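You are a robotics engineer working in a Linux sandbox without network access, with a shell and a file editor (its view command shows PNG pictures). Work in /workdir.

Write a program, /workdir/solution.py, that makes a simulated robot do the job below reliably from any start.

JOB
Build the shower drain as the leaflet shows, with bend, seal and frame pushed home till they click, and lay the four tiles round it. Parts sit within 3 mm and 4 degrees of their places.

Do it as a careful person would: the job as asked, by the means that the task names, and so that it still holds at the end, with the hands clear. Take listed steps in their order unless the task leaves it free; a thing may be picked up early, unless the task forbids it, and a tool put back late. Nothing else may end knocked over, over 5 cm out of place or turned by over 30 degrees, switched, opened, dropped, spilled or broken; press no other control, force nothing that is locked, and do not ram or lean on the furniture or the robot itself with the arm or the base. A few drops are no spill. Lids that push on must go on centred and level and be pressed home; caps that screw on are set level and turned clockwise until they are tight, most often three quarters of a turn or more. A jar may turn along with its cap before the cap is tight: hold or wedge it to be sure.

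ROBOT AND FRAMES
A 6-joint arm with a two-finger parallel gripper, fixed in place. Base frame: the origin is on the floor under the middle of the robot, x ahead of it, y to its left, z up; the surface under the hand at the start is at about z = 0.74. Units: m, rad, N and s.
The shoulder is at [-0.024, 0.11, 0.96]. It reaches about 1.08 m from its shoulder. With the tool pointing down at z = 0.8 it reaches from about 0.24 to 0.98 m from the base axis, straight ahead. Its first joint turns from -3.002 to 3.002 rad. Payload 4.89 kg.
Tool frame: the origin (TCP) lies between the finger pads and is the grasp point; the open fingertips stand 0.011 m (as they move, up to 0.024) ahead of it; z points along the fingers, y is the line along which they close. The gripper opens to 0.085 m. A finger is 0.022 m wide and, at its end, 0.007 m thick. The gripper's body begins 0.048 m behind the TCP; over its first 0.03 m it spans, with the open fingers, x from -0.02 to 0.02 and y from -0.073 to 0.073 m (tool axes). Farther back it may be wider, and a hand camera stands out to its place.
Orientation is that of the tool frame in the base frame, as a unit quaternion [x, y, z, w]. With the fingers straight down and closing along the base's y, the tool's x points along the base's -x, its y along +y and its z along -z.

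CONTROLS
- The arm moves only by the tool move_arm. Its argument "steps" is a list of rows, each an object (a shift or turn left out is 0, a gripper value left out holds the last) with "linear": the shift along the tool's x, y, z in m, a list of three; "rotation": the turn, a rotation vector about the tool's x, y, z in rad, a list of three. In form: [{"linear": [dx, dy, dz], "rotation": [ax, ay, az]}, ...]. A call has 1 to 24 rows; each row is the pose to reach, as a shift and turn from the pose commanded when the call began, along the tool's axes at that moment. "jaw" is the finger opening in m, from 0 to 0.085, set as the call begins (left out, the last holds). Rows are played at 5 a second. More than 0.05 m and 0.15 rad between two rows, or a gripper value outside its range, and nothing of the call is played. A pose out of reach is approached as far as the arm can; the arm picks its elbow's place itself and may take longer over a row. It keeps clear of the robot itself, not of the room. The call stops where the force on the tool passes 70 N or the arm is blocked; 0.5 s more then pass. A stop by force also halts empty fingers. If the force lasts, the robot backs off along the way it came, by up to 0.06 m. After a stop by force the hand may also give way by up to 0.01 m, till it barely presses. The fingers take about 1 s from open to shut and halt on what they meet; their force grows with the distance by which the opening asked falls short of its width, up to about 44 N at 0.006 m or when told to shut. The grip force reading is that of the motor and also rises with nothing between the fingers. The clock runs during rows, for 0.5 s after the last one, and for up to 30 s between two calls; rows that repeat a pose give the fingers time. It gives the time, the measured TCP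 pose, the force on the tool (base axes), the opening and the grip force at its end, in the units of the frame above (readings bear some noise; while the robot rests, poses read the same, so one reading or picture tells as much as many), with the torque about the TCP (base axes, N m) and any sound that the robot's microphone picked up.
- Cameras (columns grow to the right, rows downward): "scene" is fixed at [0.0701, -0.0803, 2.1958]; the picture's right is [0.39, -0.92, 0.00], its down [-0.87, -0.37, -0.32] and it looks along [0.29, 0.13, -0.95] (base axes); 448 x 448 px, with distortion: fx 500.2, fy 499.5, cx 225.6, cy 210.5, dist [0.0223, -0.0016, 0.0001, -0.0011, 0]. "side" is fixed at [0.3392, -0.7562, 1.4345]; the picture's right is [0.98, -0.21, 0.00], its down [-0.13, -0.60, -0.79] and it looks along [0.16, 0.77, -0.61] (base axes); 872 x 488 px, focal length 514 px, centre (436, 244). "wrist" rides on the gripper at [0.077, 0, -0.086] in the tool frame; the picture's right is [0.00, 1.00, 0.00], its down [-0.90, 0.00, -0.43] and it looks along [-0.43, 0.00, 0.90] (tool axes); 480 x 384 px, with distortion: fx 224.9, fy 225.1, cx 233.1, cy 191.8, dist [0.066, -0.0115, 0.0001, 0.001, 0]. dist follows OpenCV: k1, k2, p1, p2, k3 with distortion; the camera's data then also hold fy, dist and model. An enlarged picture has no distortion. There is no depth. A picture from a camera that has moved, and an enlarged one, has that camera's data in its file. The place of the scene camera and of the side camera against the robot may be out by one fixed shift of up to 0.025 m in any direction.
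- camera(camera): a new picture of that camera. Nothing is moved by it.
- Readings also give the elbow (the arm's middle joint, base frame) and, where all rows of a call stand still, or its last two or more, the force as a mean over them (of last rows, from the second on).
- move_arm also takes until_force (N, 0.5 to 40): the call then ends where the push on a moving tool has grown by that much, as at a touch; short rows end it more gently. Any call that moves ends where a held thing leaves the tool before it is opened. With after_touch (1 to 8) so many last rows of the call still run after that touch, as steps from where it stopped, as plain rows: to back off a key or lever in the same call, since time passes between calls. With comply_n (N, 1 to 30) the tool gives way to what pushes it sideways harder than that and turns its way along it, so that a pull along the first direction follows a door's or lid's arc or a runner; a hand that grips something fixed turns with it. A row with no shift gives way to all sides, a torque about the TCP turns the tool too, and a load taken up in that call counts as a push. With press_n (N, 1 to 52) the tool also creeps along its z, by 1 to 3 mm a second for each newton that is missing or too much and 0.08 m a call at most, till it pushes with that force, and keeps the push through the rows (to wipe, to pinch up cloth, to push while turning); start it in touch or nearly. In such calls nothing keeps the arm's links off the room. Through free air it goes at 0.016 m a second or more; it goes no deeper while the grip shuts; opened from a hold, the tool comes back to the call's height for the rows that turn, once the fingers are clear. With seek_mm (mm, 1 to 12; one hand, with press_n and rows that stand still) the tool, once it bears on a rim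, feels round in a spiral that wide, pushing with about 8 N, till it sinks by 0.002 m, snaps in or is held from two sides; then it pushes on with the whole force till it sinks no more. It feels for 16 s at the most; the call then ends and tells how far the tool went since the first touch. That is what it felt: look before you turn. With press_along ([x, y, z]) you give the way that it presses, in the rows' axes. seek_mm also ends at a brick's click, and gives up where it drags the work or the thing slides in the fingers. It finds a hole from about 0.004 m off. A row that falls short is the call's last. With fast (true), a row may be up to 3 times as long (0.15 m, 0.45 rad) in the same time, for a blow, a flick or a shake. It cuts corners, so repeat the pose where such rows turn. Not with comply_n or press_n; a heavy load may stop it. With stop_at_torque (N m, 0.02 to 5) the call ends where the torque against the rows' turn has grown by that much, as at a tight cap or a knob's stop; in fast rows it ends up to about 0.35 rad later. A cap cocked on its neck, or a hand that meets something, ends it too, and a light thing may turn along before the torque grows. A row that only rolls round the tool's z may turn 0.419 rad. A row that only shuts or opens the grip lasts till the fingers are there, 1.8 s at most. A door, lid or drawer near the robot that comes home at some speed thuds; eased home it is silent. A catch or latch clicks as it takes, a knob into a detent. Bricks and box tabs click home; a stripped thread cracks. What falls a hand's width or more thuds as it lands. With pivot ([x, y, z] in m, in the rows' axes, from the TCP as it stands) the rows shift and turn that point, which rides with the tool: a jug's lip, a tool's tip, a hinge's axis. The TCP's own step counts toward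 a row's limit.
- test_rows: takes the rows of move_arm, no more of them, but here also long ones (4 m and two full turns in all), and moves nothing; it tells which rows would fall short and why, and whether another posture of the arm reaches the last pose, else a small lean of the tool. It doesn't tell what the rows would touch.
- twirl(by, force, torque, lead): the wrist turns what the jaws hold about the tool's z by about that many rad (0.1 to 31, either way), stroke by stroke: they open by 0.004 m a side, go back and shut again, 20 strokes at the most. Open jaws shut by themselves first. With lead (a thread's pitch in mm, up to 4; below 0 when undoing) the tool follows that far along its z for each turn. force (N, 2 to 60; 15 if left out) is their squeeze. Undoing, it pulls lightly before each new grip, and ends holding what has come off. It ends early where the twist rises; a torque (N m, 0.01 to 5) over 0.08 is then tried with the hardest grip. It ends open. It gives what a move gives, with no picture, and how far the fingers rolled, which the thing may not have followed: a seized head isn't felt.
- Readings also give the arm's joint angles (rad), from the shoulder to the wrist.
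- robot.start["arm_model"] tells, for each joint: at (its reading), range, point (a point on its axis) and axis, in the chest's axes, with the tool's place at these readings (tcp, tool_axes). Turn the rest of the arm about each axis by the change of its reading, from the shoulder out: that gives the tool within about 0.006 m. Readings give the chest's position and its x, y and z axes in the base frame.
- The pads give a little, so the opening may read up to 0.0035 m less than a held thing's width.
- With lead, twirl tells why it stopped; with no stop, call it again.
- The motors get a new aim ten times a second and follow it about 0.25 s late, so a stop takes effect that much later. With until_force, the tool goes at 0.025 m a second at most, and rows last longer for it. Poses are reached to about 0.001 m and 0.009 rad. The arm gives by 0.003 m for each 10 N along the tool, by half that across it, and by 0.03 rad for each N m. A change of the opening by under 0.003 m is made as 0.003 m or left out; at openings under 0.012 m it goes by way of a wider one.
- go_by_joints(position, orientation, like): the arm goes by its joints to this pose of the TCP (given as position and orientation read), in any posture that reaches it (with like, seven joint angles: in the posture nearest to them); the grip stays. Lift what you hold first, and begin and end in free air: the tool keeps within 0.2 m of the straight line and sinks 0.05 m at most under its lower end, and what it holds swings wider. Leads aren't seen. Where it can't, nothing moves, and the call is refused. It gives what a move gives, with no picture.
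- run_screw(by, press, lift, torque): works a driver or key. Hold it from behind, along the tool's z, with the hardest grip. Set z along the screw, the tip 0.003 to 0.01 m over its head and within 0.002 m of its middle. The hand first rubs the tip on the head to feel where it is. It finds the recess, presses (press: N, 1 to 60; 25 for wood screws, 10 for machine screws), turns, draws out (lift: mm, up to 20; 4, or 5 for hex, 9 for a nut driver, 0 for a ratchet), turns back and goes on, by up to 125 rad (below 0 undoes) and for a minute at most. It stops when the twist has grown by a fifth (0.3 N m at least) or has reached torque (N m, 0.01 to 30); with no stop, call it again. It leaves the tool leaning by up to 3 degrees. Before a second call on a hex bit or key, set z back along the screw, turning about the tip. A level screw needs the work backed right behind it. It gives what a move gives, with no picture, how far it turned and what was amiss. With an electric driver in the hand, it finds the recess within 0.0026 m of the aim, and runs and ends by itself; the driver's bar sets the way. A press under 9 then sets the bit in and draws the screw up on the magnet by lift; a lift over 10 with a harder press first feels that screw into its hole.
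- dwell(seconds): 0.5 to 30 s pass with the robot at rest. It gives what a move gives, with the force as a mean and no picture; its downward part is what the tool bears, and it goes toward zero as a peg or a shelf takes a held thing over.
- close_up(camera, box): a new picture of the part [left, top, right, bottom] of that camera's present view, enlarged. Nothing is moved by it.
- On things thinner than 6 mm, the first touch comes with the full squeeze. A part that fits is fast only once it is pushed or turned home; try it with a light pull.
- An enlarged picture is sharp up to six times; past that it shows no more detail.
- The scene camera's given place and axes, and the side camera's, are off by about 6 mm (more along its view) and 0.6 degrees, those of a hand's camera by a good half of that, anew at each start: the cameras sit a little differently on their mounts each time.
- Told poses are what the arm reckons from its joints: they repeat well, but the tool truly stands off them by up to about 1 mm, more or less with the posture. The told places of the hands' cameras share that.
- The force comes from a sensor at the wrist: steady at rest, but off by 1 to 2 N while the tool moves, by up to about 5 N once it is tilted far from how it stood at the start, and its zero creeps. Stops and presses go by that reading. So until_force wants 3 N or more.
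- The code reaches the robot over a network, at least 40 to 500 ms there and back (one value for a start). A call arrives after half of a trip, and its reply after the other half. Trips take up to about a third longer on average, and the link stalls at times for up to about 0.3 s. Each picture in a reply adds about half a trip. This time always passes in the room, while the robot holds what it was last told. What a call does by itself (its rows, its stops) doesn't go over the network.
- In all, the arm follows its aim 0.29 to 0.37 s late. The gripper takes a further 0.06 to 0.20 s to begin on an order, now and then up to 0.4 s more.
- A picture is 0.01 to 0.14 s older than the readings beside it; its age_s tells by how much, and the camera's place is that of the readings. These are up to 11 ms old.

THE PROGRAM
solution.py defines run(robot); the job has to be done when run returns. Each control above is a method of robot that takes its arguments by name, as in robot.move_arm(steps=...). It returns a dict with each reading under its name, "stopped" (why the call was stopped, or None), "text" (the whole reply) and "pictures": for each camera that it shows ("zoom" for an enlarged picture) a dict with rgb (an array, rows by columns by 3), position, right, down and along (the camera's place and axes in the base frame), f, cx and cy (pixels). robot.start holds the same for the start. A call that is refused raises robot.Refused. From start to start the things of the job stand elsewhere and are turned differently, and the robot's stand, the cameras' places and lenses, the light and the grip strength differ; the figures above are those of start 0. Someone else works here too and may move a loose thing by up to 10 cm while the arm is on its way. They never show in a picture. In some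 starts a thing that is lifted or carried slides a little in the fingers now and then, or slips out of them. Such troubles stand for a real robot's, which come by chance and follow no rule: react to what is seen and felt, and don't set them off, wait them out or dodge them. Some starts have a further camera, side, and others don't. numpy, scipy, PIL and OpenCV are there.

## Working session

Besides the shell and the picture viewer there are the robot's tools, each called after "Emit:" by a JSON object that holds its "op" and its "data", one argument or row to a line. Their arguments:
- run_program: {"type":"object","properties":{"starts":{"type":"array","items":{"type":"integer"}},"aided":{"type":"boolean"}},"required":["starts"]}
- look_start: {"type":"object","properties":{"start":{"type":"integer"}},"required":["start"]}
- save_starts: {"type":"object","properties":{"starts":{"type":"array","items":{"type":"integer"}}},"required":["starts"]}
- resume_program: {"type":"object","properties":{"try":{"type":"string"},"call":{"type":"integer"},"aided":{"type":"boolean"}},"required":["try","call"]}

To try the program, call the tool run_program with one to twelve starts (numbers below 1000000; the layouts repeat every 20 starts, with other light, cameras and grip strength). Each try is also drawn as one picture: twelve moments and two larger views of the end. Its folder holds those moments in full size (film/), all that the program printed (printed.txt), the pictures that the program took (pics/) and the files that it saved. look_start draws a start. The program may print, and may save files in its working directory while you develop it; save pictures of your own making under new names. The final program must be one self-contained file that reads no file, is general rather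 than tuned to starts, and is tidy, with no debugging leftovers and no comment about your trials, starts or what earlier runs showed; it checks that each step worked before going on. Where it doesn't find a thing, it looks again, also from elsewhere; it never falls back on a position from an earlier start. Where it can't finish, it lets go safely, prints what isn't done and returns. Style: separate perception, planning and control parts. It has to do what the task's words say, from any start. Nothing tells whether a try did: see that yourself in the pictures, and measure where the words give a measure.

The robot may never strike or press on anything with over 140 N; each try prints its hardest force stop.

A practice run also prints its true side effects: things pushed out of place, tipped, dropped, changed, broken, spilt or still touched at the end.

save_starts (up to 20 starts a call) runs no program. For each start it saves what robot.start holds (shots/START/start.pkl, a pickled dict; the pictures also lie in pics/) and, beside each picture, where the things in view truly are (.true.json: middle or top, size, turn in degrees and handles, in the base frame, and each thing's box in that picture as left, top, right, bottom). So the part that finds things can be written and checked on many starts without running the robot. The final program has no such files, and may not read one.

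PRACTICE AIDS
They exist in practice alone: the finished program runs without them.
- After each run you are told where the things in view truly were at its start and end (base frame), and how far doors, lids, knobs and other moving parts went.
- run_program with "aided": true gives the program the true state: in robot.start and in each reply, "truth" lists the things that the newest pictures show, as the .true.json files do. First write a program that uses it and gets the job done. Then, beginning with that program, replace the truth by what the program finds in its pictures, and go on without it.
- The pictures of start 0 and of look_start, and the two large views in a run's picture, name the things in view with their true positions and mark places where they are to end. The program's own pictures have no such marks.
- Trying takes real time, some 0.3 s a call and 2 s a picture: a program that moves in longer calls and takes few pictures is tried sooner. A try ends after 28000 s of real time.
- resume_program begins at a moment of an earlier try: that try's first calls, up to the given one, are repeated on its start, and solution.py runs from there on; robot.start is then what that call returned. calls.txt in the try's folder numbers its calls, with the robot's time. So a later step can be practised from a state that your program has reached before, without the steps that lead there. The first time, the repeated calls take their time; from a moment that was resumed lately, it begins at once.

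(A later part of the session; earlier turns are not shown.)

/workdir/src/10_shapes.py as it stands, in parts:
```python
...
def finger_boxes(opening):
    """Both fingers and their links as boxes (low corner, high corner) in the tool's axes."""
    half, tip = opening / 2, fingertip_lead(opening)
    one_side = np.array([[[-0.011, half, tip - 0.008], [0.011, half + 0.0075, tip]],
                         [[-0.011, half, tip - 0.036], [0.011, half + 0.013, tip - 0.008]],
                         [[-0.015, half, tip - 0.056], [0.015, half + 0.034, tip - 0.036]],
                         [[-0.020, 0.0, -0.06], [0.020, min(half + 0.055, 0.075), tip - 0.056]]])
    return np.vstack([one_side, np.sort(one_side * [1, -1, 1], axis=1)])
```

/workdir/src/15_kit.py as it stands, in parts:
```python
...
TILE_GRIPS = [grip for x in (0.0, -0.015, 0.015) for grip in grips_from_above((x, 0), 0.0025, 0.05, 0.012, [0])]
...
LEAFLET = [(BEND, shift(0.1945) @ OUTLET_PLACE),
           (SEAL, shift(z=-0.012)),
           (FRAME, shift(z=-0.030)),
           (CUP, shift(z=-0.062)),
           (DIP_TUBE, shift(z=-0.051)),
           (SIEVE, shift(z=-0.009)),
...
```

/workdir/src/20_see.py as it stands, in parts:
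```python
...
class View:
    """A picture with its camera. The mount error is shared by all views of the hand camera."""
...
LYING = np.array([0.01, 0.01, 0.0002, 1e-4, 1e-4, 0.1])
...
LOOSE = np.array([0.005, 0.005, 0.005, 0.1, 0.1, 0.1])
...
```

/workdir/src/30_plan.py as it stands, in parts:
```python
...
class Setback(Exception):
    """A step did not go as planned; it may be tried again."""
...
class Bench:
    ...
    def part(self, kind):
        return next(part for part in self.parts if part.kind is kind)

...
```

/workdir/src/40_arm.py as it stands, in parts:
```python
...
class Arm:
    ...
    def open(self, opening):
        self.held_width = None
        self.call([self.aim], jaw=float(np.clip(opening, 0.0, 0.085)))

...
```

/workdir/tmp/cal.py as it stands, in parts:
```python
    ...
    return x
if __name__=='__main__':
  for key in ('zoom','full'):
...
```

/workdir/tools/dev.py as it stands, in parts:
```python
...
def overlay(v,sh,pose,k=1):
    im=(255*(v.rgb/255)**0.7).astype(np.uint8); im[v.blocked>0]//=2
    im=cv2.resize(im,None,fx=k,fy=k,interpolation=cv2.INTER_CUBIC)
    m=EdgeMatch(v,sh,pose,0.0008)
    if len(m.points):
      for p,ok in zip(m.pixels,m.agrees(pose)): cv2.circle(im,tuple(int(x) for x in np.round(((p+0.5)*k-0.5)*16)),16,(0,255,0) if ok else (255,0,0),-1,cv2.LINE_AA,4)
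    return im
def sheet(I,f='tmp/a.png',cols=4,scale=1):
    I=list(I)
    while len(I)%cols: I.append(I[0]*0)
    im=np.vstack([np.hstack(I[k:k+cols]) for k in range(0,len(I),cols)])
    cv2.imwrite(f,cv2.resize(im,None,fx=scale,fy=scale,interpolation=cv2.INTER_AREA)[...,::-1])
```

```bash
cd /workdir; cat src/50_job.py; cat tools/tail.py tools/dev.py build.sh
```

```text
# ======================================================================================
# The job
# ======================================================================================

class Handler:
    """Finds, picks up, carries and sets down the parts."""

    def __init__(self, robot):
        self.arm = Arm(robot)
        self.eye = Eye(robot, self.arm)
        self.linkage = self.arm.linkage
        self.bench = None
        self.held = None  # the part in the hand
        self.hold = None  # the tool's pose in that part's axes

    # ---- Moving about

    def raised(self, tool):
        """The pose over this one at which the hand and its load pass over everything."""
        top = self.bench.top if self.bench else BENCH_LEVEL + BOARD_HEIGHT
        boxes = hand_boxes(0.02)
        rise = top + 0.04 - tool[2, 3] - (boxes * tool[2, :3]).min(1).sum(1).min()
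        if self.held:
            rise = max(rise, top + 0.025 - place(tool @ inv(self.hold), self.held.kind.shape.hull)[:, 2].min())
        return self.linkage.drawn_in(shift(z=max(rise, 0.0)) @ tool)

    def go_over(self, tool, **options):
        """Rises, if need be, and travels to over a pose."""
        goals = [self.raised(self.arm.aim), self.raised(tool)]
        if goals[0][2, 3] < self.arm.aim[2, 3] + 0.002:
            del goals[0]
        self.arm.travel(*goals, **options)

    def handy_yaw(self, point, yaw):
        """The yaw next to this one that leaves the last joint some play."""
        bearing = self.linkage.bearing(pointing_down(point, yaw))
        return bearing + np.clip(wrap(yaw - bearing), -2.7, 2.7)

    # ---- Looking

    def overview(self, azimuth, distance=0.62):
        point = place(spin(azimuth), (distance, 0, BENCH_LEVEL + 0.47))
        self.go_over(self.eye.standing_at(point, azimuth + QUARTER, 0.2), jaw=0.085)
        return self.eye.look()

    def find_board(self):
        """Finds the floor piece and, from its tile marks, the hand camera's true place."""
        for distance in (0.62, 0.5, 0.72):
            for azimuth in np.radians([0, -18, 18, -36, 36, -54, 54, -72]):
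                board = detect_board(self.overview(azimuth, distance))
                if board is not None and self.measure_board(board):
                    return
        raise Setback('the floor piece was not found')

    def measure_board(self, board):
        centre = board[:3, 3]
        bearing = self.linkage.bearing(pointing_down(centre, 0))
        views = []
        for k, side in enumerate(sorted(bearing + wrap(heading(board) + np.arange(4) * QUARTER - bearing))):
            stands = [(-0.19, 0.0, 0.29, -0.2), (0.0, 0.07 * (-1) ** k, 0.3, 0.3)]
            for back, aside, height, pitch in stands[::(-1) ** k]:
                point = centre + place(spin(side), (back, aside, height))
                self.go_over(self.eye.standing_at(point, bearing + np.clip(side - bearing, -2.5, 2.5), pitch))
                views.append(self.eye.look())
        found = calibrate(views, BOARD, board)
        tint = np.median(blueness(np.vstack([view.colours(BOARD, found.pose) for view in views])))
        board = turn_to_outlet(views, found.pose, tint) if found.support > 0.7 else None
        if board is None:
            self.eye.mount_error[:] = 0
            return False
        self.bench = Bench(self.linkage, board, tint)
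        return True

    def take_stock(self, attempt=0):
        """Looks the bench over and notes where the loose parts lie."""
        bench = self.bench
        azimuths = np.radians(np.arange(-54, 55, 18) if attempt % 2 == 0 else np.arange(-63, 64, 18))
        azimuths += np.arctan2(bench.board[1, 3], bench.board[0, 3])
        if np.arctan2(self.arm.aim[1, 3], self.arm.aim[0, 3]) > azimuths.mean():
            azimuths = azimuths[::-1]
        bench.views = [self.overview(azimuth, (0.62, 0.7, 0.5)[attempt % 3]) for azimuth in azimuths]
        for kind in (BEND, SEAL, FRAME, CUP, DIP_TUBE, SIEVE, GRATE):
            part = bench.part(kind)
            if not part.done:
                part.pose = next(iter(self.spot(kind, 1)), part.pose)
        tiles = [part for part in bench.parts if part.kind in (BLUE_TILE, WHITE_TILE) and not part.done]
        poses = self.spot(TILE, len(tiles))
        tints = [max(tint_of(view, TILE, pose, bench.tint) for view in bench.views
                     if apart(view.pose, pose) < 0.15 + min(apart(v.pose, pose) for v in bench.views))
                 for pose in poses]
        ranked = [(tints[k], poses[k]) for k in np.argsort(tints)]
        complete = len(poses) == len(tiles)
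        for part in tiles:
            blue = part.kind is BLUE_TILE
            fits = ranked and (complete or (ranked[-1][0] > 0.0 if blue else ranked[0][0] < 0.0))
            part.pose = ranked.pop(-1 if blue else 0)[1] if fits else None

    def spot(self, kind, count):
        """The poses of the best-seen parts of a kind in the overviews."""
        bench = self.bench
        rests = [kind.resting(bench.level + height) for height in kind.stands_on]
        sightings = [found for view in bench.views
                     for found in detect(view, kind, rests, view.eye, 0.42, bench.tint, count=count + 3)]
        poses = []
        for found in sorted(sightings, key=lambda found: -found.support * min(1.0, found.in_sight + 0.15)):
            if found.support > 0.65 and not bench.over_board(found.pose[:3, 3]):
                if all(apart(found.pose, pose) > 0.045 for pose in poses):
                    poses.append(found.pose)
        return poses[:count]

    def look_down_on(self, point, yaw, height):
        tool = pointing_down((*point[:2], max(point[2], self.bench.level + 0.02) + height), self.handy_yaw(point, yaw))
        self.go_over(tool, jaw=0.085)

    def is_another(self, part, pose):
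        """Whether a pose is that of another part of the same shape."""
        return any(apart(other.pose, pose) < 0.02 and abs(other.pose[2, 3] - pose[2, 3]) < 0.005
                   for other in self.bench.others(part) if other.kind.grips is part.kind.grips)

    def look_closely(self, part):
        """Measures a part where it is thought to be; False if it is not there."""
        bench, kind = self.bench, part.kind
        grip = bench.choose_grip(part, self.arm.aim)
        tool = part.pose @ grip.tool if grip else pointing_down((0, 0, 0), np.arctan2(*part.middle[1::-1]))
        self.look_down_on(part.middle, heading(tool @ turn(-np.pi * Y)), 0.128)
        view = self.eye.zoom(part.hull, 0.02)
        sightings = detect(view, kind, [shift(z=part.pose[2, 3])], part.middle, 0.03, bench.tint, count=2)
        if not sightings or sightings[0].support < 0.6 or self.is_another(part, sightings[0].pose):
            return False
        part.pose = sightings[0].pose
        return True

    def look_around(self, part):
        """Seeks a part near where it was; False if it is not there."""
        bench, kind = self.bench, part.kind
        self.look_down_on(part.middle, heading(self.arm.aim @ turn(-np.pi * Y)), 0.26)
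        rests = [kind.resting(bench.level + height) for height in kind.stands_on]
        for found in detect(self.eye.look(), kind, rests, part.middle, 0.16, bench.tint, count=5):
            if found.support > 0.65 and not self.is_another(part, found.pose):
                part.pose = found.pose
                return True
        return False

    def locate(self, part):
        for attempt in range(4):
            if attempt:
                self.take_stock(attempt)
            if part.pose is not None:
                if self.look_closely(part) or (self.look_around(part) and self.look_closely(part)):
                    return
        raise Setback('it was not found')

    def check_hold(self):
        """Measures how the held part sits in the fingers."""
        kind, tool = self.held.kind, self.arm.pose
        expected = tool @ inv(self.hold)
        view = self.eye.zoom(place(expected, kind.shape.hull), 0.01)
        best = fit([view], kind.shape, expected, PINCHED, 0.002, axes=tool[:3, :3])
        if best.support < 0.5:
            raise Setback('it does not sit in the fingers as it should')
        self.hold = inv(best.pose) @ tool

    def inspect(self, part, screens=()):
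        """Measures a part that has been let go on or near its seat."""
        middle = place(part.seat, part.kind.middle)
        yaw = heading(self.arm.aim @ turn(-np.pi * Y))
        self.look_down_on(np.r_[middle[:2], max(middle[2], self.bench.top - 0.02)] + place(spin(yaw), 0.03 * X), yaw, 0.1)
        view = self.eye.zoom(place(part.seat, part.kind.shape.hull), 0.015)
        sightings = [fit([view], part.kind.shape, guess, LOOSE, 0.003, screens) for guess in (part.seat, part.pose)]
        best = max(sightings, key=lambda found: found.support)
        if best.support < 0.45:
            raise Setback('it is not to be seen at its place')
        part.pose = best.pose

    # ---- Handling

    def pick_up(self, part):
        grip = self.bench.choose_grip(part, self.arm.aim)
        if grip is None:
            raise Setback('it is out of reach')
        self.take(part, grip)

    def take(self, part, grip):
        arm, tool = self.arm, part.pose @ grip.tool
        near = self.linkage.drawn_in(tool @ shift(z=-0.03))
        arm.travel(self.raised(near), near, jaw=grip.opening)
        if arm.feel(tool, step=0.005) > 0.002:
            raise Setback('the fingers met something on their way down')
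        arm.grip(grip.width)
        self.held, self.hold = part, inv(part.pose) @ arm.pose
        way_out = self.bench.way_out(part)
        if way_out.any():
            arm.move(shift(z=0.0015) @ arm.aim, shift(*way_out + 0.0015 * Z) @ arm.aim, step=0.006)
        arm.move(self.linkage.drawn_in(shift(z=0.02) @ arm.aim), step=0.01)

    def let_go(self, play=0.008):
        self.held.pose = self.arm.pose @ inv(self.hold)
        self.held = None
        self.arm.open(self.arm.opening + play)

    def set_aside(self):
        """Sets the held part down on a free spot of the bench."""
        part, bench = self.held, self.bench
        part.pose = self.arm.pose @ inv(self.hold)
        upright = part.kind.resting(bench.level, spin(heading(part.pose)))
        tried = []
        for spot in np.vstack([bench.free_spots(part, part.kind.radius + room) for room in (0.035, 0.015)]):
            tool = shift(*(spot - place(upright, part.kind.middle))[:2]) @ upright @ self.hold
            if len(tried) < 3 and self.linkage.reaches(tool) and all(norm(spot - other) > 0.1 for other in tried):
                tried.append(spot)
                self.go_over(tool)
                self.arm.move(shift(z=0.07) @ tool)
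                if self.arm.feel(shift(z=-0.002) @ tool, step=0.005) < 0.008:
                    self.let_go()
                    part.pose = part.kind.resting(bench.level, tool @ inv(self.hold))
                    return
        raise Setback('there is no free spot to set it down')


class Fitter(Handler):
    """Does the leaflet's steps."""

    def bring(self, goal, offset):
        """Brings the held part to an offset from its goal, and returns the tool's pose at that goal."""
        goal = self.bench.choose_spin(self.held.kind, goal, self.hold, self.arm.aim)
        if goal is None:
            raise Setback('its place cannot be reached with this grip')
        self.go_over(shift(*offset) @ goal @ self.hold)
        self.check_hold()
        return goal @ self.hold

    def thread(self, tool, way, gap, enough, force=6.0):
        """Feeds the held part along a way from a gap before the tool pose, till at most enough is left.

        Where it catches on an edge, it is drawn back a little and tried to the side.
        """
        arm = self.arm
        arm.travel(shift(*-gap * way) @ tool)
        left = arm.feel(tool, force=force)
        first = unit(np.cross(way, tool[:3, 1]))
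        for k in range(14):
            if left <= enough:
                return
            aside = turn(2.4 * k * way)[:3, :3] @ first * 0.0006 * np.sqrt(1 + k)
            back = shift(*-0.002 * way) @ arm.aim
            left = arm.feel(back, shift(*aside - (left + 0.002) * way) @ tool, shift(*aside) @ tool,
                            force=force, step=0.003)
        if left > enough:
            raise Setback('it does not go in')

    def lower_in(self, part, floor, entry):
        """Lowers the held part from over the height entry towards its seat and lets it go.

        The fingertips stop over the height floor; both heights count from the floor piece's top.
        """
        top = self.bench.top
        tool = self.bring(part.seat, np.zeros(3))
        gap = top + entry + 0.004 - part.seat[2, 3]
        tips = tool[2, 3] + (finger_boxes(self.arm.opening) * tool[2, :3]).min(1).sum(1).min()
        short = max(top + floor + 0.001 - tips, -0.001)
        self.thread(shift(z=short) @ tool, -Z, gap - short, 0.003)
        self.let_go(0.006)

    def press_home(self, part, height):
        """Presses a ring-shaped part down with a fingertip on either side till it clicks."""
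        arm, clicks = self.arm, self.arm.clicks
        point = place(self.bench.board, (0, 0, height + fingertip_lead(0.064)))
        bearing = self.linkage.bearing(pointing_down(point, 0))
        for turn_by in (0, QUARTER, -QUARTER / 2):
            tool = pointing_down(point, bearing + turn_by)
            self.go_over(tool, jaw=0.064)
            arm.move(shift(z=0.015) @ tool)
            arm.feel(shift(z=-0.002) @ tool)
            arm.press(-Z, 50)
            arm.move(shift(z=0.015) @ tool)
            if arm.clicks > clicks:
                part.clicked = True
                return
        raise Setback('it did not click')

    def fit_bend(self, part):
        arm, inward = self.arm, -self.bench.board[:3, 0]
        clicks = arm.clicks
        tool = self.bring(part.seat, -0.034 * inward)
        before = shift(*-0.034 * inward) @ tool
        arm.move(shift(z=0.055) @ before)
        if arm.feel(before, step=0.005) > 0:
            raise Setback('something lies in front of the outlet')
        arm.travel(before)
        self.check_hold()
        self.thread(part.seat @ self.hold, inward, 0.03, 0.019, force=10)
        arm.press(inward, 50)
        part.clicked = arm.clicks > clicks
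        self.let_go(0.016)

    def fit_seal(self, part):
        self.lower_in(part, 0.0, 0.0)
        self.inspect(part)
        self.press_home(part, 0.0)

    def fit_frame(self, part):
        self.lower_in(part, 0.0, 0.0)
        self.inspect(part)
        self.press_home(part, 0.003)

    def fit_cup(self, part):
        self.lower_in(part, -0.02, 0.003)

    def fit_dip_tube(self, part):
        self.lower_in(part, 0.003, 0.003)

    def fit_grate(self, part):
        """Dips one corner into the frame, slides it against the rim there, and lays the grate flat."""
        arm, frame = self.arm, self.bench.part(FRAME).pose
        twist = wrap(heading(frame) - heading(part.seat), QUARTER)
        seat = shift(*(frame - part.seat)[:2, 3]) @ part.seat @ spin(twist)
        tool = self.bring(seat, np.zeros(3))
        corner = seat[:3, 0] + seat[:3, 1]
        dipped = turned_about(seat[:3, 3], 0.035 * np.cross(Z, corner)) @ tool
        arm.travel(shift(*0.012 * Z - 0.0015 * corner) @ dipped)
        arm.feel(shift(*0.0055 * Z - 0.0015 * corner) @ dipped, step=0.002)
        arm.move(shift(*0.0055 * Z + 0.0012 * corner) @ dipped, shift(*0.0035 * Z + 0.0012 * corner) @ dipped,
                 shift(*0.0015 * Z + 0.0012 * corner) @ tool, step=0.0008)
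        arm.feel(shift(*-0.001 * Z + 0.0005 * corner) @ tool, step=0.001)
        self.let_go()

    def lay_tile(self, part):
        """Sets the tile down with room for a finger between it and the frame, then slides it in."""
        arm, inward = self.arm, part.seat[:3, 1]
        tool = self.bring(shift(*-0.014 * inward) @ part.seat, np.zeros(3))
        arm.travel(shift(z=0.014) @ tool)
        if arm.feel(shift(z=-0.001) @ tool, step=0.003) > 0.004:
            raise Setback('it does not come down on the floor piece')
        self.let_go(0.005)
        self.slide(part, inward, 0.025, 0.02)

    def slide(self, part, way, half_size, run_up):
        """Pushes a tile along a way to its seat, with the sides of both fingertips."""
        opening = 0.085 if half_size < 0.05 else 0.025
        point = part.seat[:3, 3] - (half_size + 0.011) * way + (0.003 + fingertip_lead(opening)) * Z
        tools = [pointing_down(point, np.arctan2(way[1], way[0]) + flip) for flip in (0, np.pi)]
        tool = min(tools, key=lambda pose: abs(self.linkage.roll(pose)))
        start = shift(*-run_up * way) @ tool
        self.go_over(start)
        self.arm.travel(shift(z=0.022) @ start, jaw=opening)
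        if self.arm.feel(start, step=0.005) > 0.002:
            raise Setback('there is no room for the fingers beside it')
        self.arm.feel(tool, force=8, step=0.003)
        self.arm.move(shift(*-0.004 * way) @ self.arm.aim)

    def clear_outlet(self):
        for part in self.bench.in_way_of_bend():
            self.locate(part)
            self.pick_up(part)
            self.set_aside()

    def install(self, part):
        methods = {BEND: self.fit_bend, SEAL: self.fit_seal, FRAME: self.fit_frame, CUP: self.fit_cup,
                   DIP_TUBE: self.fit_dip_tube, SIEVE: self.fit_cup, GRATE: self.fit_grate}
        if part.kind is BEND:
            self.clear_outlet()
        self.locate(part)
        self.pick_up(part)
        methods.get(part.kind, self.lay_tile)(part)
        self.inspect(part)
        part.done = True

    def build(self):
        self.find_board()
        self.take_stock()
        for part in self.bench.parts:
            for _ in range(2):
                try:
                    self.install(part)
                    break
                except Setback as setback:
                    print(f'{part.kind.name}: {setback}')
                    if self.held and self.arm.holds():
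                        self.set_aside()
                    elif self.held:
                        self.let_go()
                        part.pose = part.kind.resting(self.bench.level, shift(*part.pose[:2, 3]))
                    else:
                        self.arm.open(self.arm.opening + 0.01)


def run(robot):
    Fitter(robot).build()


# ---------------------------------------------------------------- development logging only
import pickle, sys, time, functools, traceback
LOG = []; STATE = {}
def _fmt(p):
    return 'None' if p is None else '(%.1f %.1f %.1f h%.1f t%.1f)' % (*(p[:3, 3] * 1000), np.degrees(heading(p)), np.degrees(tilt(p)))
def _t(): return '%6.1f' % STATE['arm'].reply['t']
def _truth(kind):
    out = []
    for t in STATE.get('truth') or []:
        if all(w in t['name'] for w in kind.name.split()) and 'rest' not in t['name']:
            out.append((t['centre'], t['yaw'], t['tilt']))
    return out or ''
class _Robot:
    def __init__(s, r): s.r = r; s.start = r.start; s.Refused = r.Refused; s.n = 0
    def __getattr__(s, n):
        f = getattr(s.r, n)
        def g(**k):
            s.n += 1
            r = f(**k)
            if r.get('truth') and r.get('pictures'): STATE['truth'] = r['truth']
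            if n == 'move_arm' and (r['stopped'] or r.get('heard') or 'press_n' in k):
                print('%6.1f   #%d %s %s F%s w%.1f/%.0f %s %s' % (r['t'], s.n, sys._getframe(3).f_code.co_name, r['position'], r['ft_force'], r['opening'] * 1000, r['grip_force'], r.get('heard') or '', (r['stopped'] or '').replace('the force on the tool changed by as much as was asked', 'touch').split(';')[0][11:]))
            return r
        return g
_view = Eye.view
def _view2(self, picture):
    STATE['arm'] = self.arm
    f = STATE.get('job')
    LOG.append(dict(pic=dict(picture), tool=self.arm.pose, opening=self.arm.opening, who=sys._getframe(2).f_code.co_name, truth=STATE.get('truth'), t=self.arm.reply['t'], n=self.robot.n,
                    part=STATE.get('part'), held=f.held.kind.name if f and f.held else None, hold=f.hold if f else None,
                    poses=[p.pose for p in f.bench.parts] if f and f.bench else None))
    return _view(self, picture)
Eye.view = _view2
_fit = fit
def fit(*a, **k):
    r = _fit(*a, **k); STATE.setdefault('fits', []).append(round(float(r.support), 2)); return r
def _wrap(name):
    if not hasattr(Fitter, name): return
    f = getattr(Fitter, name)
    def g(self, *a, **k):
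        STATE['job'] = self; STATE['fits'] = []
        part = a[0] if a and isinstance(a[0], Part) else self.held
        if part: STATE['part'] = self.bench.parts.index(part)
        hold = self.hold; r = 'raised'
        try:
            r = f(self, *a, **k); return r
        finally:
            head = '%s #%d p%d %s %s' % (_t(), self.eye.robot.n, len(LOG) - 1, name, part.kind.name if part else '')
            fits = sorted(STATE['fits'])[::-1][:4]
            if name == 'check_hold':
                c = part.kind.middle; d = inv(self.hold) @ hold
                print(head, 'moved', np.round((place(inv(self.hold), c) - place(inv(hold), c)) * 1000, 1), np.round(np.degrees(rotation_vector(d)), 1), fits, 'w%.1f' % (self.arm.opening * 1000), np.round(place(self.arm.pose @ inv(self.hold), c), 4), _truth(part.kind))
                LOG[-1]['result'] = self.arm.pose @ inv(self.hold)
            elif name == 'inspect':
                print(head, r, _fmt(inv(part.seat) @ part.pose), fits, _truth(part.kind)); LOG[-1]['result'] = part.pose
            elif name == 'measure_board':
                print(head, r, _fmt(self.bench.board) if self.bench else None, np.round(self.eye.mount_error * 1000, 1))
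            elif name == 'take_stock':
                print(head, ' '.join(p.kind.name + _fmt(p.pose) for p in self.bench.parts if not p.done))
            else:
                print(head, r if isinstance(r, (bool, str, type(None))) else '', _fmt(part.pose) if part else '', fits, _truth(part.kind) if part and name.startswith('look') else '')
                if part and r is True: LOG[-1]['result'] = part.pose
    setattr(Fitter, name, g)
for _n in 'measure_board take_stock look_closely look_around check_hold inspect set_aside set_upright draw_near'.split(): _wrap(_n)
_run = run
def run(robot):
    t0 = time.time()
    try:
        _run(_Robot(robot))
    except Exception:
        traceback.print_exc(file=sys.stdout)
    finally:
        f = STATE.get('job')
        for l in LOG: l['pic']['rgb'] = cv2.imencode('.png', np.asarray(l['pic']['rgb']))[1]
        pickle.dump(dict(log=LOG, err=f.eye.mount_error, board=f.bench.board if f.bench else None, tint=f.bench.tint if f.bench else None), open('log.pkl', 'wb'))
        print('real %.0f s cpu %.0f s' % (time.time() - t0, time.process_time()))
        sys.stdout.write((' ' * 150 + '\n') * 0)
import glob,pickle,json,time,sys
exec(''.join(open(f).read() for f in sorted(glob.glob('/workdir/src/[0-8]*.py'))))
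np.set_printoptions(precision=4,suppress=True,linewidth=170)
MOUNT=shift(0.077,0,-0.086); MOUNT[:3,:3]=np.array([[0,1,0],[-0.903,0,-0.429],[-0.429,0,0.903]]).T
def mkview(pic,err,opening=0.085):
    return View(pic,err,View(pic,err).told@inv(MOUNT),opening)
def overlay(v,sh,pose,k=1):
    im=(255*(v.rgb/255)**0.7).astype(np.uint8); im[v.blocked>0]//=2
    im=cv2.resize(im,None,fx=k,fy=k,interpolation=cv2.INTER_CUBIC)
    m=EdgeMatch(v,sh,pose,0.0008)
    if len(m.points):
      for p,ok in zip(m.pixels,m.agrees(pose)): cv2.circle(im,tuple(int(x) for x in np.round(((p+0.5)*k-0.5)*16)),16,(0,255,0) if ok else (255,0,0),-1,cv2.LINE_AA,4)
    return im
def sheet(I,f='tmp/a.png',cols=4,scale=1):
    I=list(I)
    while len(I)%cols: I.append(I[0]*0)
    im=np.vstack([np.hstack(I[k:k+cols]) for k in range(0,len(I),cols)])
    cv2.imwrite(f,cv2.resize(im,None,fx=scale,fy=scale,interpolation=cv2.INTER_AREA)[...,::-1])
#!/bin/bash
cd /workdir
if [ "$1" = final ]; then cat src/*.py > solution.py; else cat src/*.py tools/tail.py $1 > solution.py; fi
python3 -c "import ast;ast.parse(open('solution.py').read());exec(open('solution.py').read())"
```

```bash
cd /workdir; ls runs/010_start0 runs/010_start0/film; nproc; free -g
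```

```text
runs/010_start0:
calls.txt
film
film.png
log.pkl
pics
printed.txt
solution.py

runs/010_start0/film:
00_0s.png
01_26s.png
02_45s.png
03_96s.png
04_123s.png
05_146s.png
06_184s.png
07_216s.png
08_268s.png
09_333s.png
10_394s.png
11_465s.png
2
               total        used        free      shared  buff/cache   available
Mem:               3           0           3           0           0           3
Swap:              0           0           0
```

View /workdir/runs/010_start0/film.png

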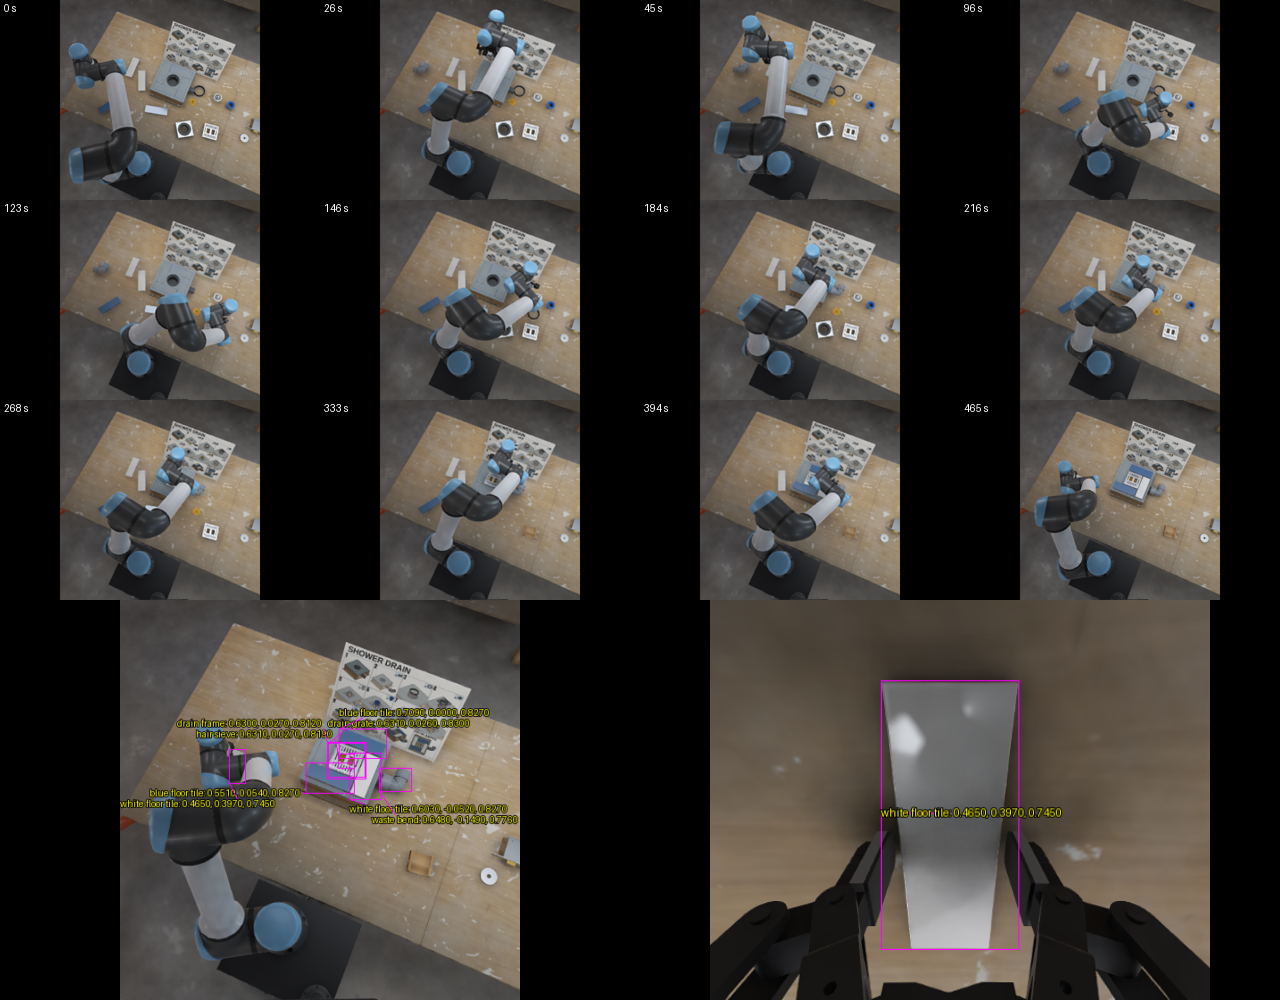

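```bash
cd /workdir; cat > tools/lg.py <<'EOF'
exec(open('/workdir/tools/dev.py').read())
def load(run):
    d=pickle.load(open(glob.glob(f'/workdir/runs/{run}*/log.pkl')[0] if not glob.glob(f'/workdir/runs/{run}/log.pkl') else f'/workdir/runs/{run}/log.pkl','rb'))
    for l in d['log']:
        l['pic']['rgb']=cv2.imdecode(l['pic']['rgb'],1)
        l['kind']=LEAFLET[l['part']][0] if l['part'] is not None else None
    return d
def vw(d,i):
    l=d['log'][i]; return View(l['pic'],d['err'],l['tool'],l['opening'])
def show(d,idx,cols=3,scale=1,ov=True):
    I=[]
    for i in idx:
        l=d['log'][i]; v=vw(d,i)
        im=overlay(v,l['kind'].shape,l['result']) if ov and l.get('result') is not None else (255*(v.rgb/255)**0.7).astype(np.uint8)
        im=np.ascontiguousarray(cv2.resize(im,(480,384)))
        cv2.putText(im,f"{i} {l['who']}",(4,16),0,0.55,(255,255,0),1,cv2.LINE_AA); I.append(im)
    sheet(I,cols=min(cols,len(I)),scale=scale)
if __name__=='__main__' and len(sys.argv)>2 and sys.argv[0].endswith('lg.py'):
    a=sys.argv[2:]; ov='raw' not in a
    idx=[int(x) for x in a if x.isdigit()]
    show(load(sys.argv[1]),idx,cols=3 if len(idx)<10 else 4,scale=1 if len(idx)<10 else 0.75,ov=ov)
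EOF
python3 tools/lg.py 010_start0 46 47 49 50 52 53 55 57 54; python3 -c "
exec(open('tools/lg.py').read())
d=load('010_start0'); print([ (i,l['pic']['rgb'].shape, round(l['pic']['f'])) for i,l in enumerate(d['log']) if i>44])"
```

```text
[(45, (384, 480, 3), 477), (46, (384, 480, 3), 299), (47, (384, 480, 3), 454), (48, (384, 480, 3), 477), (49, (384, 480, 3), 299), (50, (384, 480, 3), 451), (51, (384, 480, 3), 477), (52, (384, 480, 3), 268), (53, (384, 480, 3), 452), (54, (384, 480, 3), 474), (55, (384, 480, 3), 267), (56, (384, 480, 3), 477), (57, (384, 480, 3), 300)]
```

View /workdir/tmp/a.png

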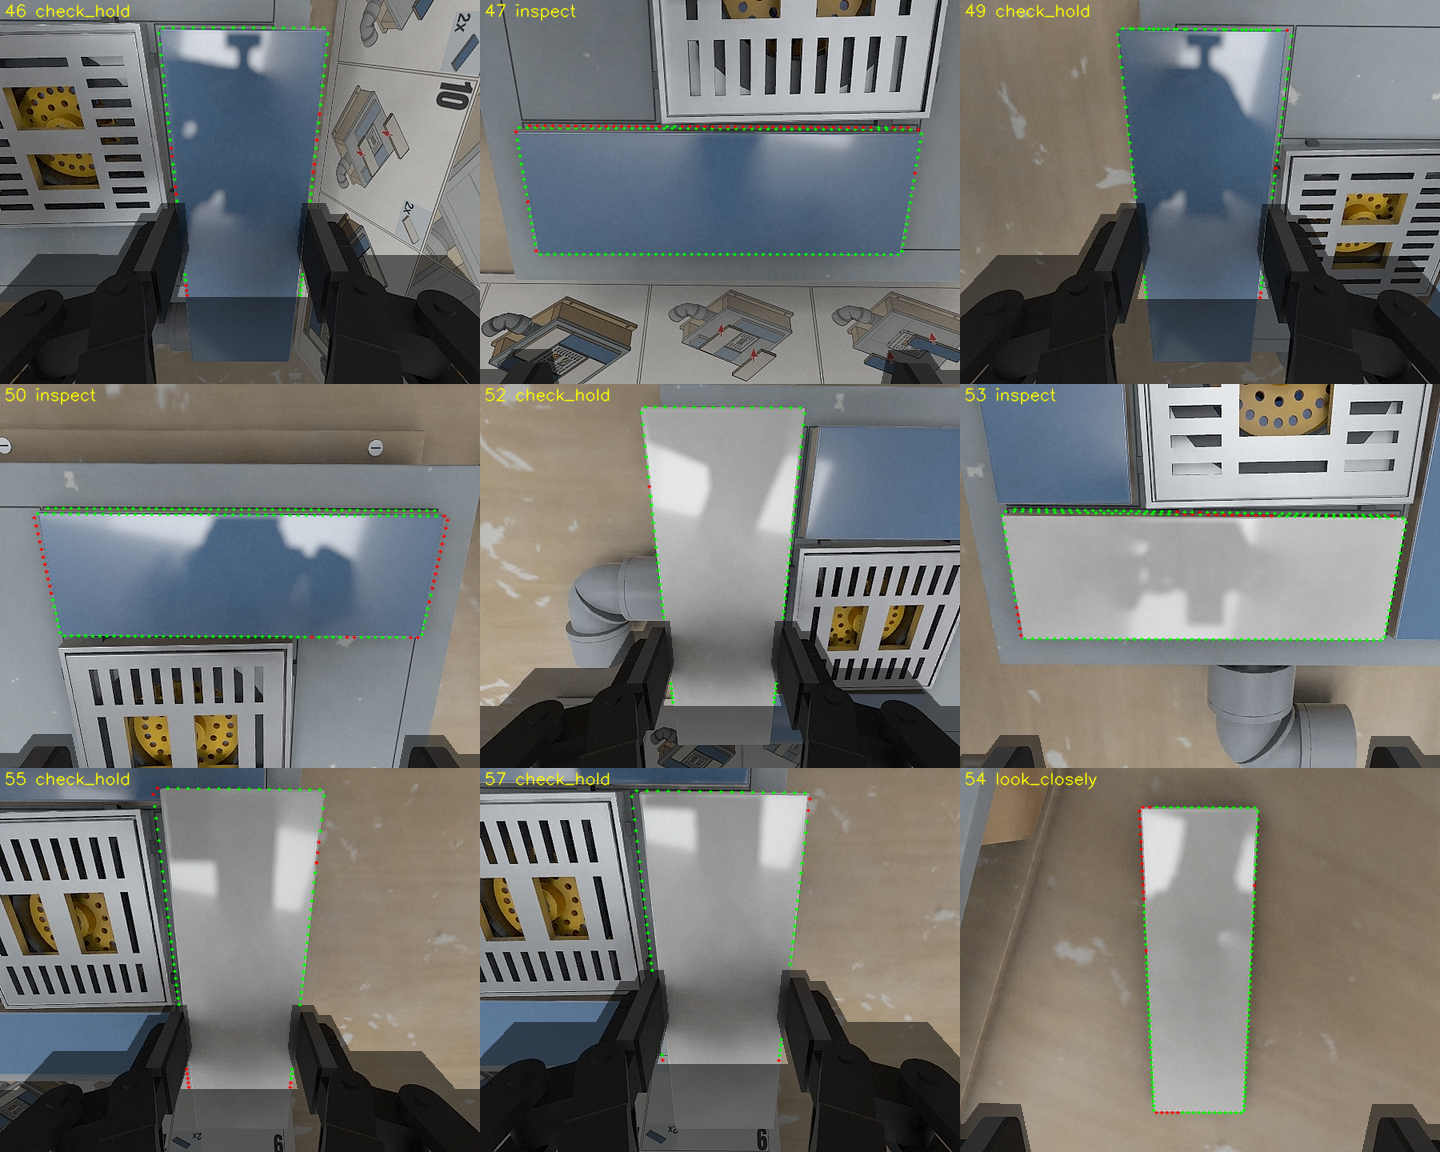

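```bash
cd /workdir; python3 tools/lg.py 010_start0 22 23 26 30 34 37 40 43 24
```

```text
(no output)
```

View /workdir/tmp/a.png

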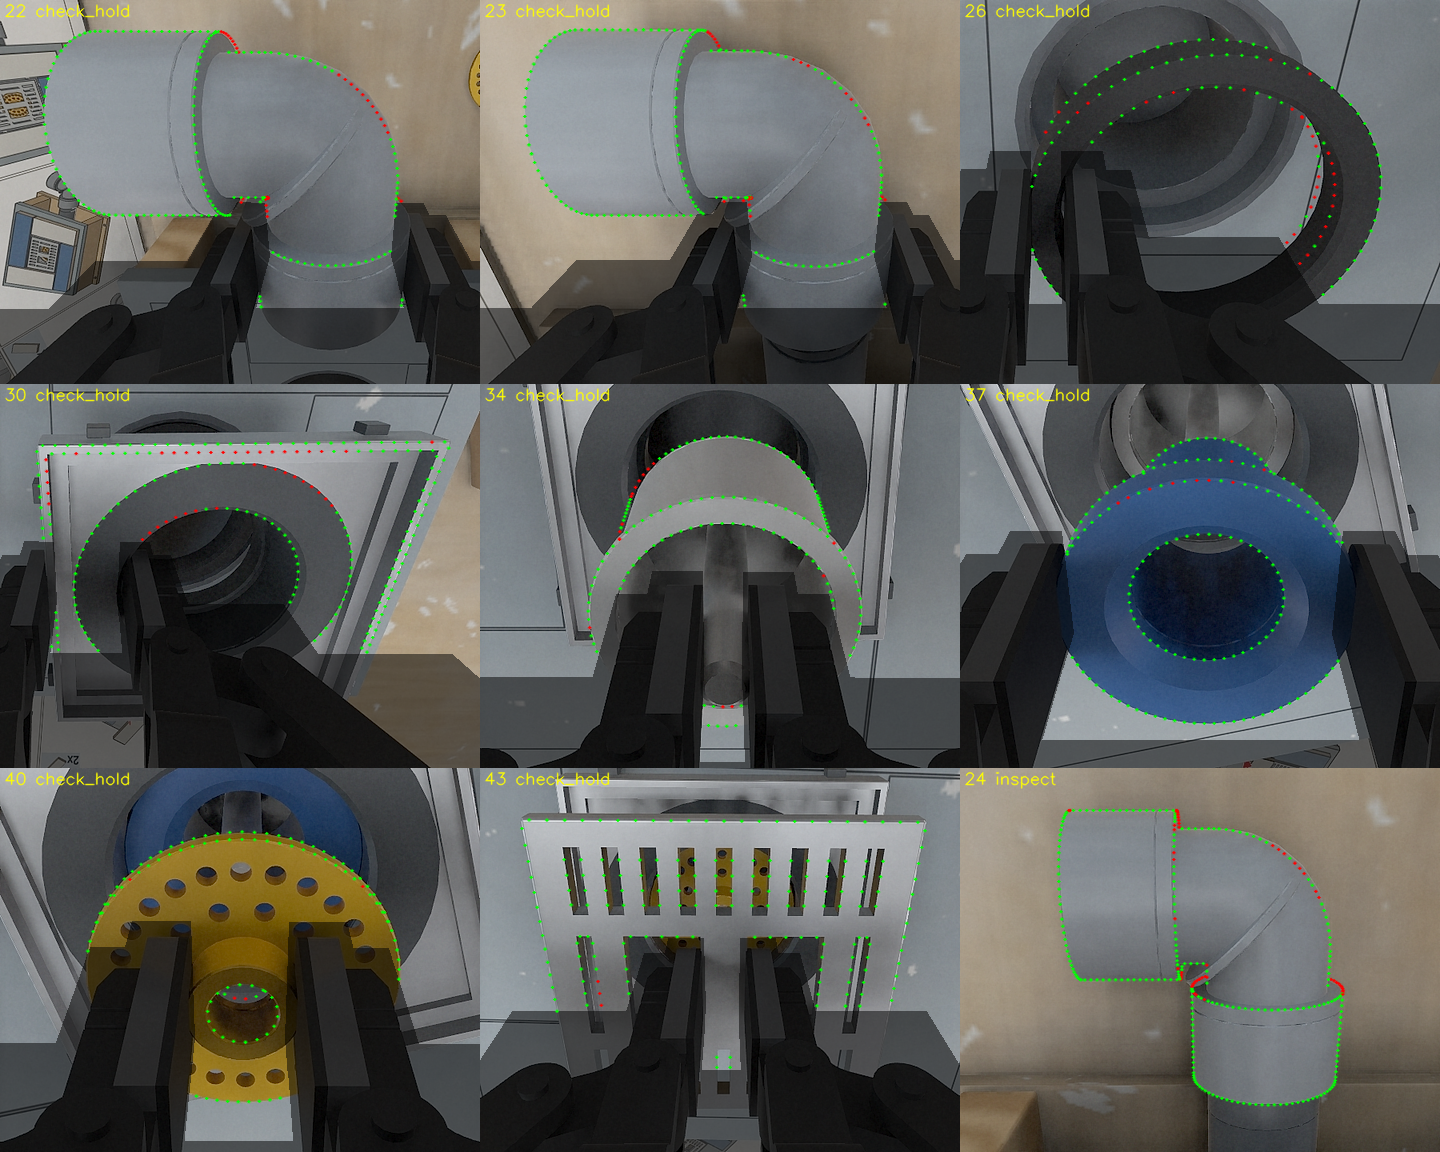

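```bash
cd /workdir; python3 - <<'EOF'
import re
def sub(f,a,b):
    s=open(f).read(); assert s.count(a)==1,(f,a,s.count(a)); open(f,'w').write(s.replace(a,b))
sub('src/10_shapes.py',"""                         [[-0.020, 0.0, -0.06], [0.020, min(half + 0.055, 0.075), tip - 0.056]]])""",
"""                         [[-0.020, half, -0.06], [0.020, min(half + 0.055, 0.075), tip - 0.056]],
                         [[-0.020, 0.0, -0.06], [0.020, half, -0.047]]])""")
sub('src/50_job.py',"""step=0.003) > 0.004:
            raise Setback('it does not come down""","""step=0.003) > 0.007:
            raise Setback('it does not come down""")
sub('src/50_job.py',"""guess, LOOSE, 0.003, screens)""","""guess, LYING if part.kind.grips is TILE_GRIPS else LOOSE, 0.003, screens)""")
sub('tools/tail.py',"""LOG = []; STATE = {}
""","""LOG = []; STATE = {}; _LINES = []; _print = print
def print(*a): _LINES.append(' '.join(map(str, a)))
""")
sub('tools/tail.py',"""        traceback.print_exc(file=sys.stdout)
""","""        print(traceback.format_exc()); _print('EXCEPTION')
""")
sub('tools/tail.py',"""        sys.stdout.write((' ' * 150 + '\\n') * 0)
""","""        open('log.txt', 'w').write('\\n'.join(_LINES) + '\\n')
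""")
EOF
cat > tools/ed.py <<'EOF'
def sub(f,a,b):
    f='/workdir/'+f
    s=open(f).read(); assert s.count(a)==1,(f,a,s.count(a)); open(f,'w').write(s.replace(a,b))
EOF
bash build.sh
```

```text
(no output)
```

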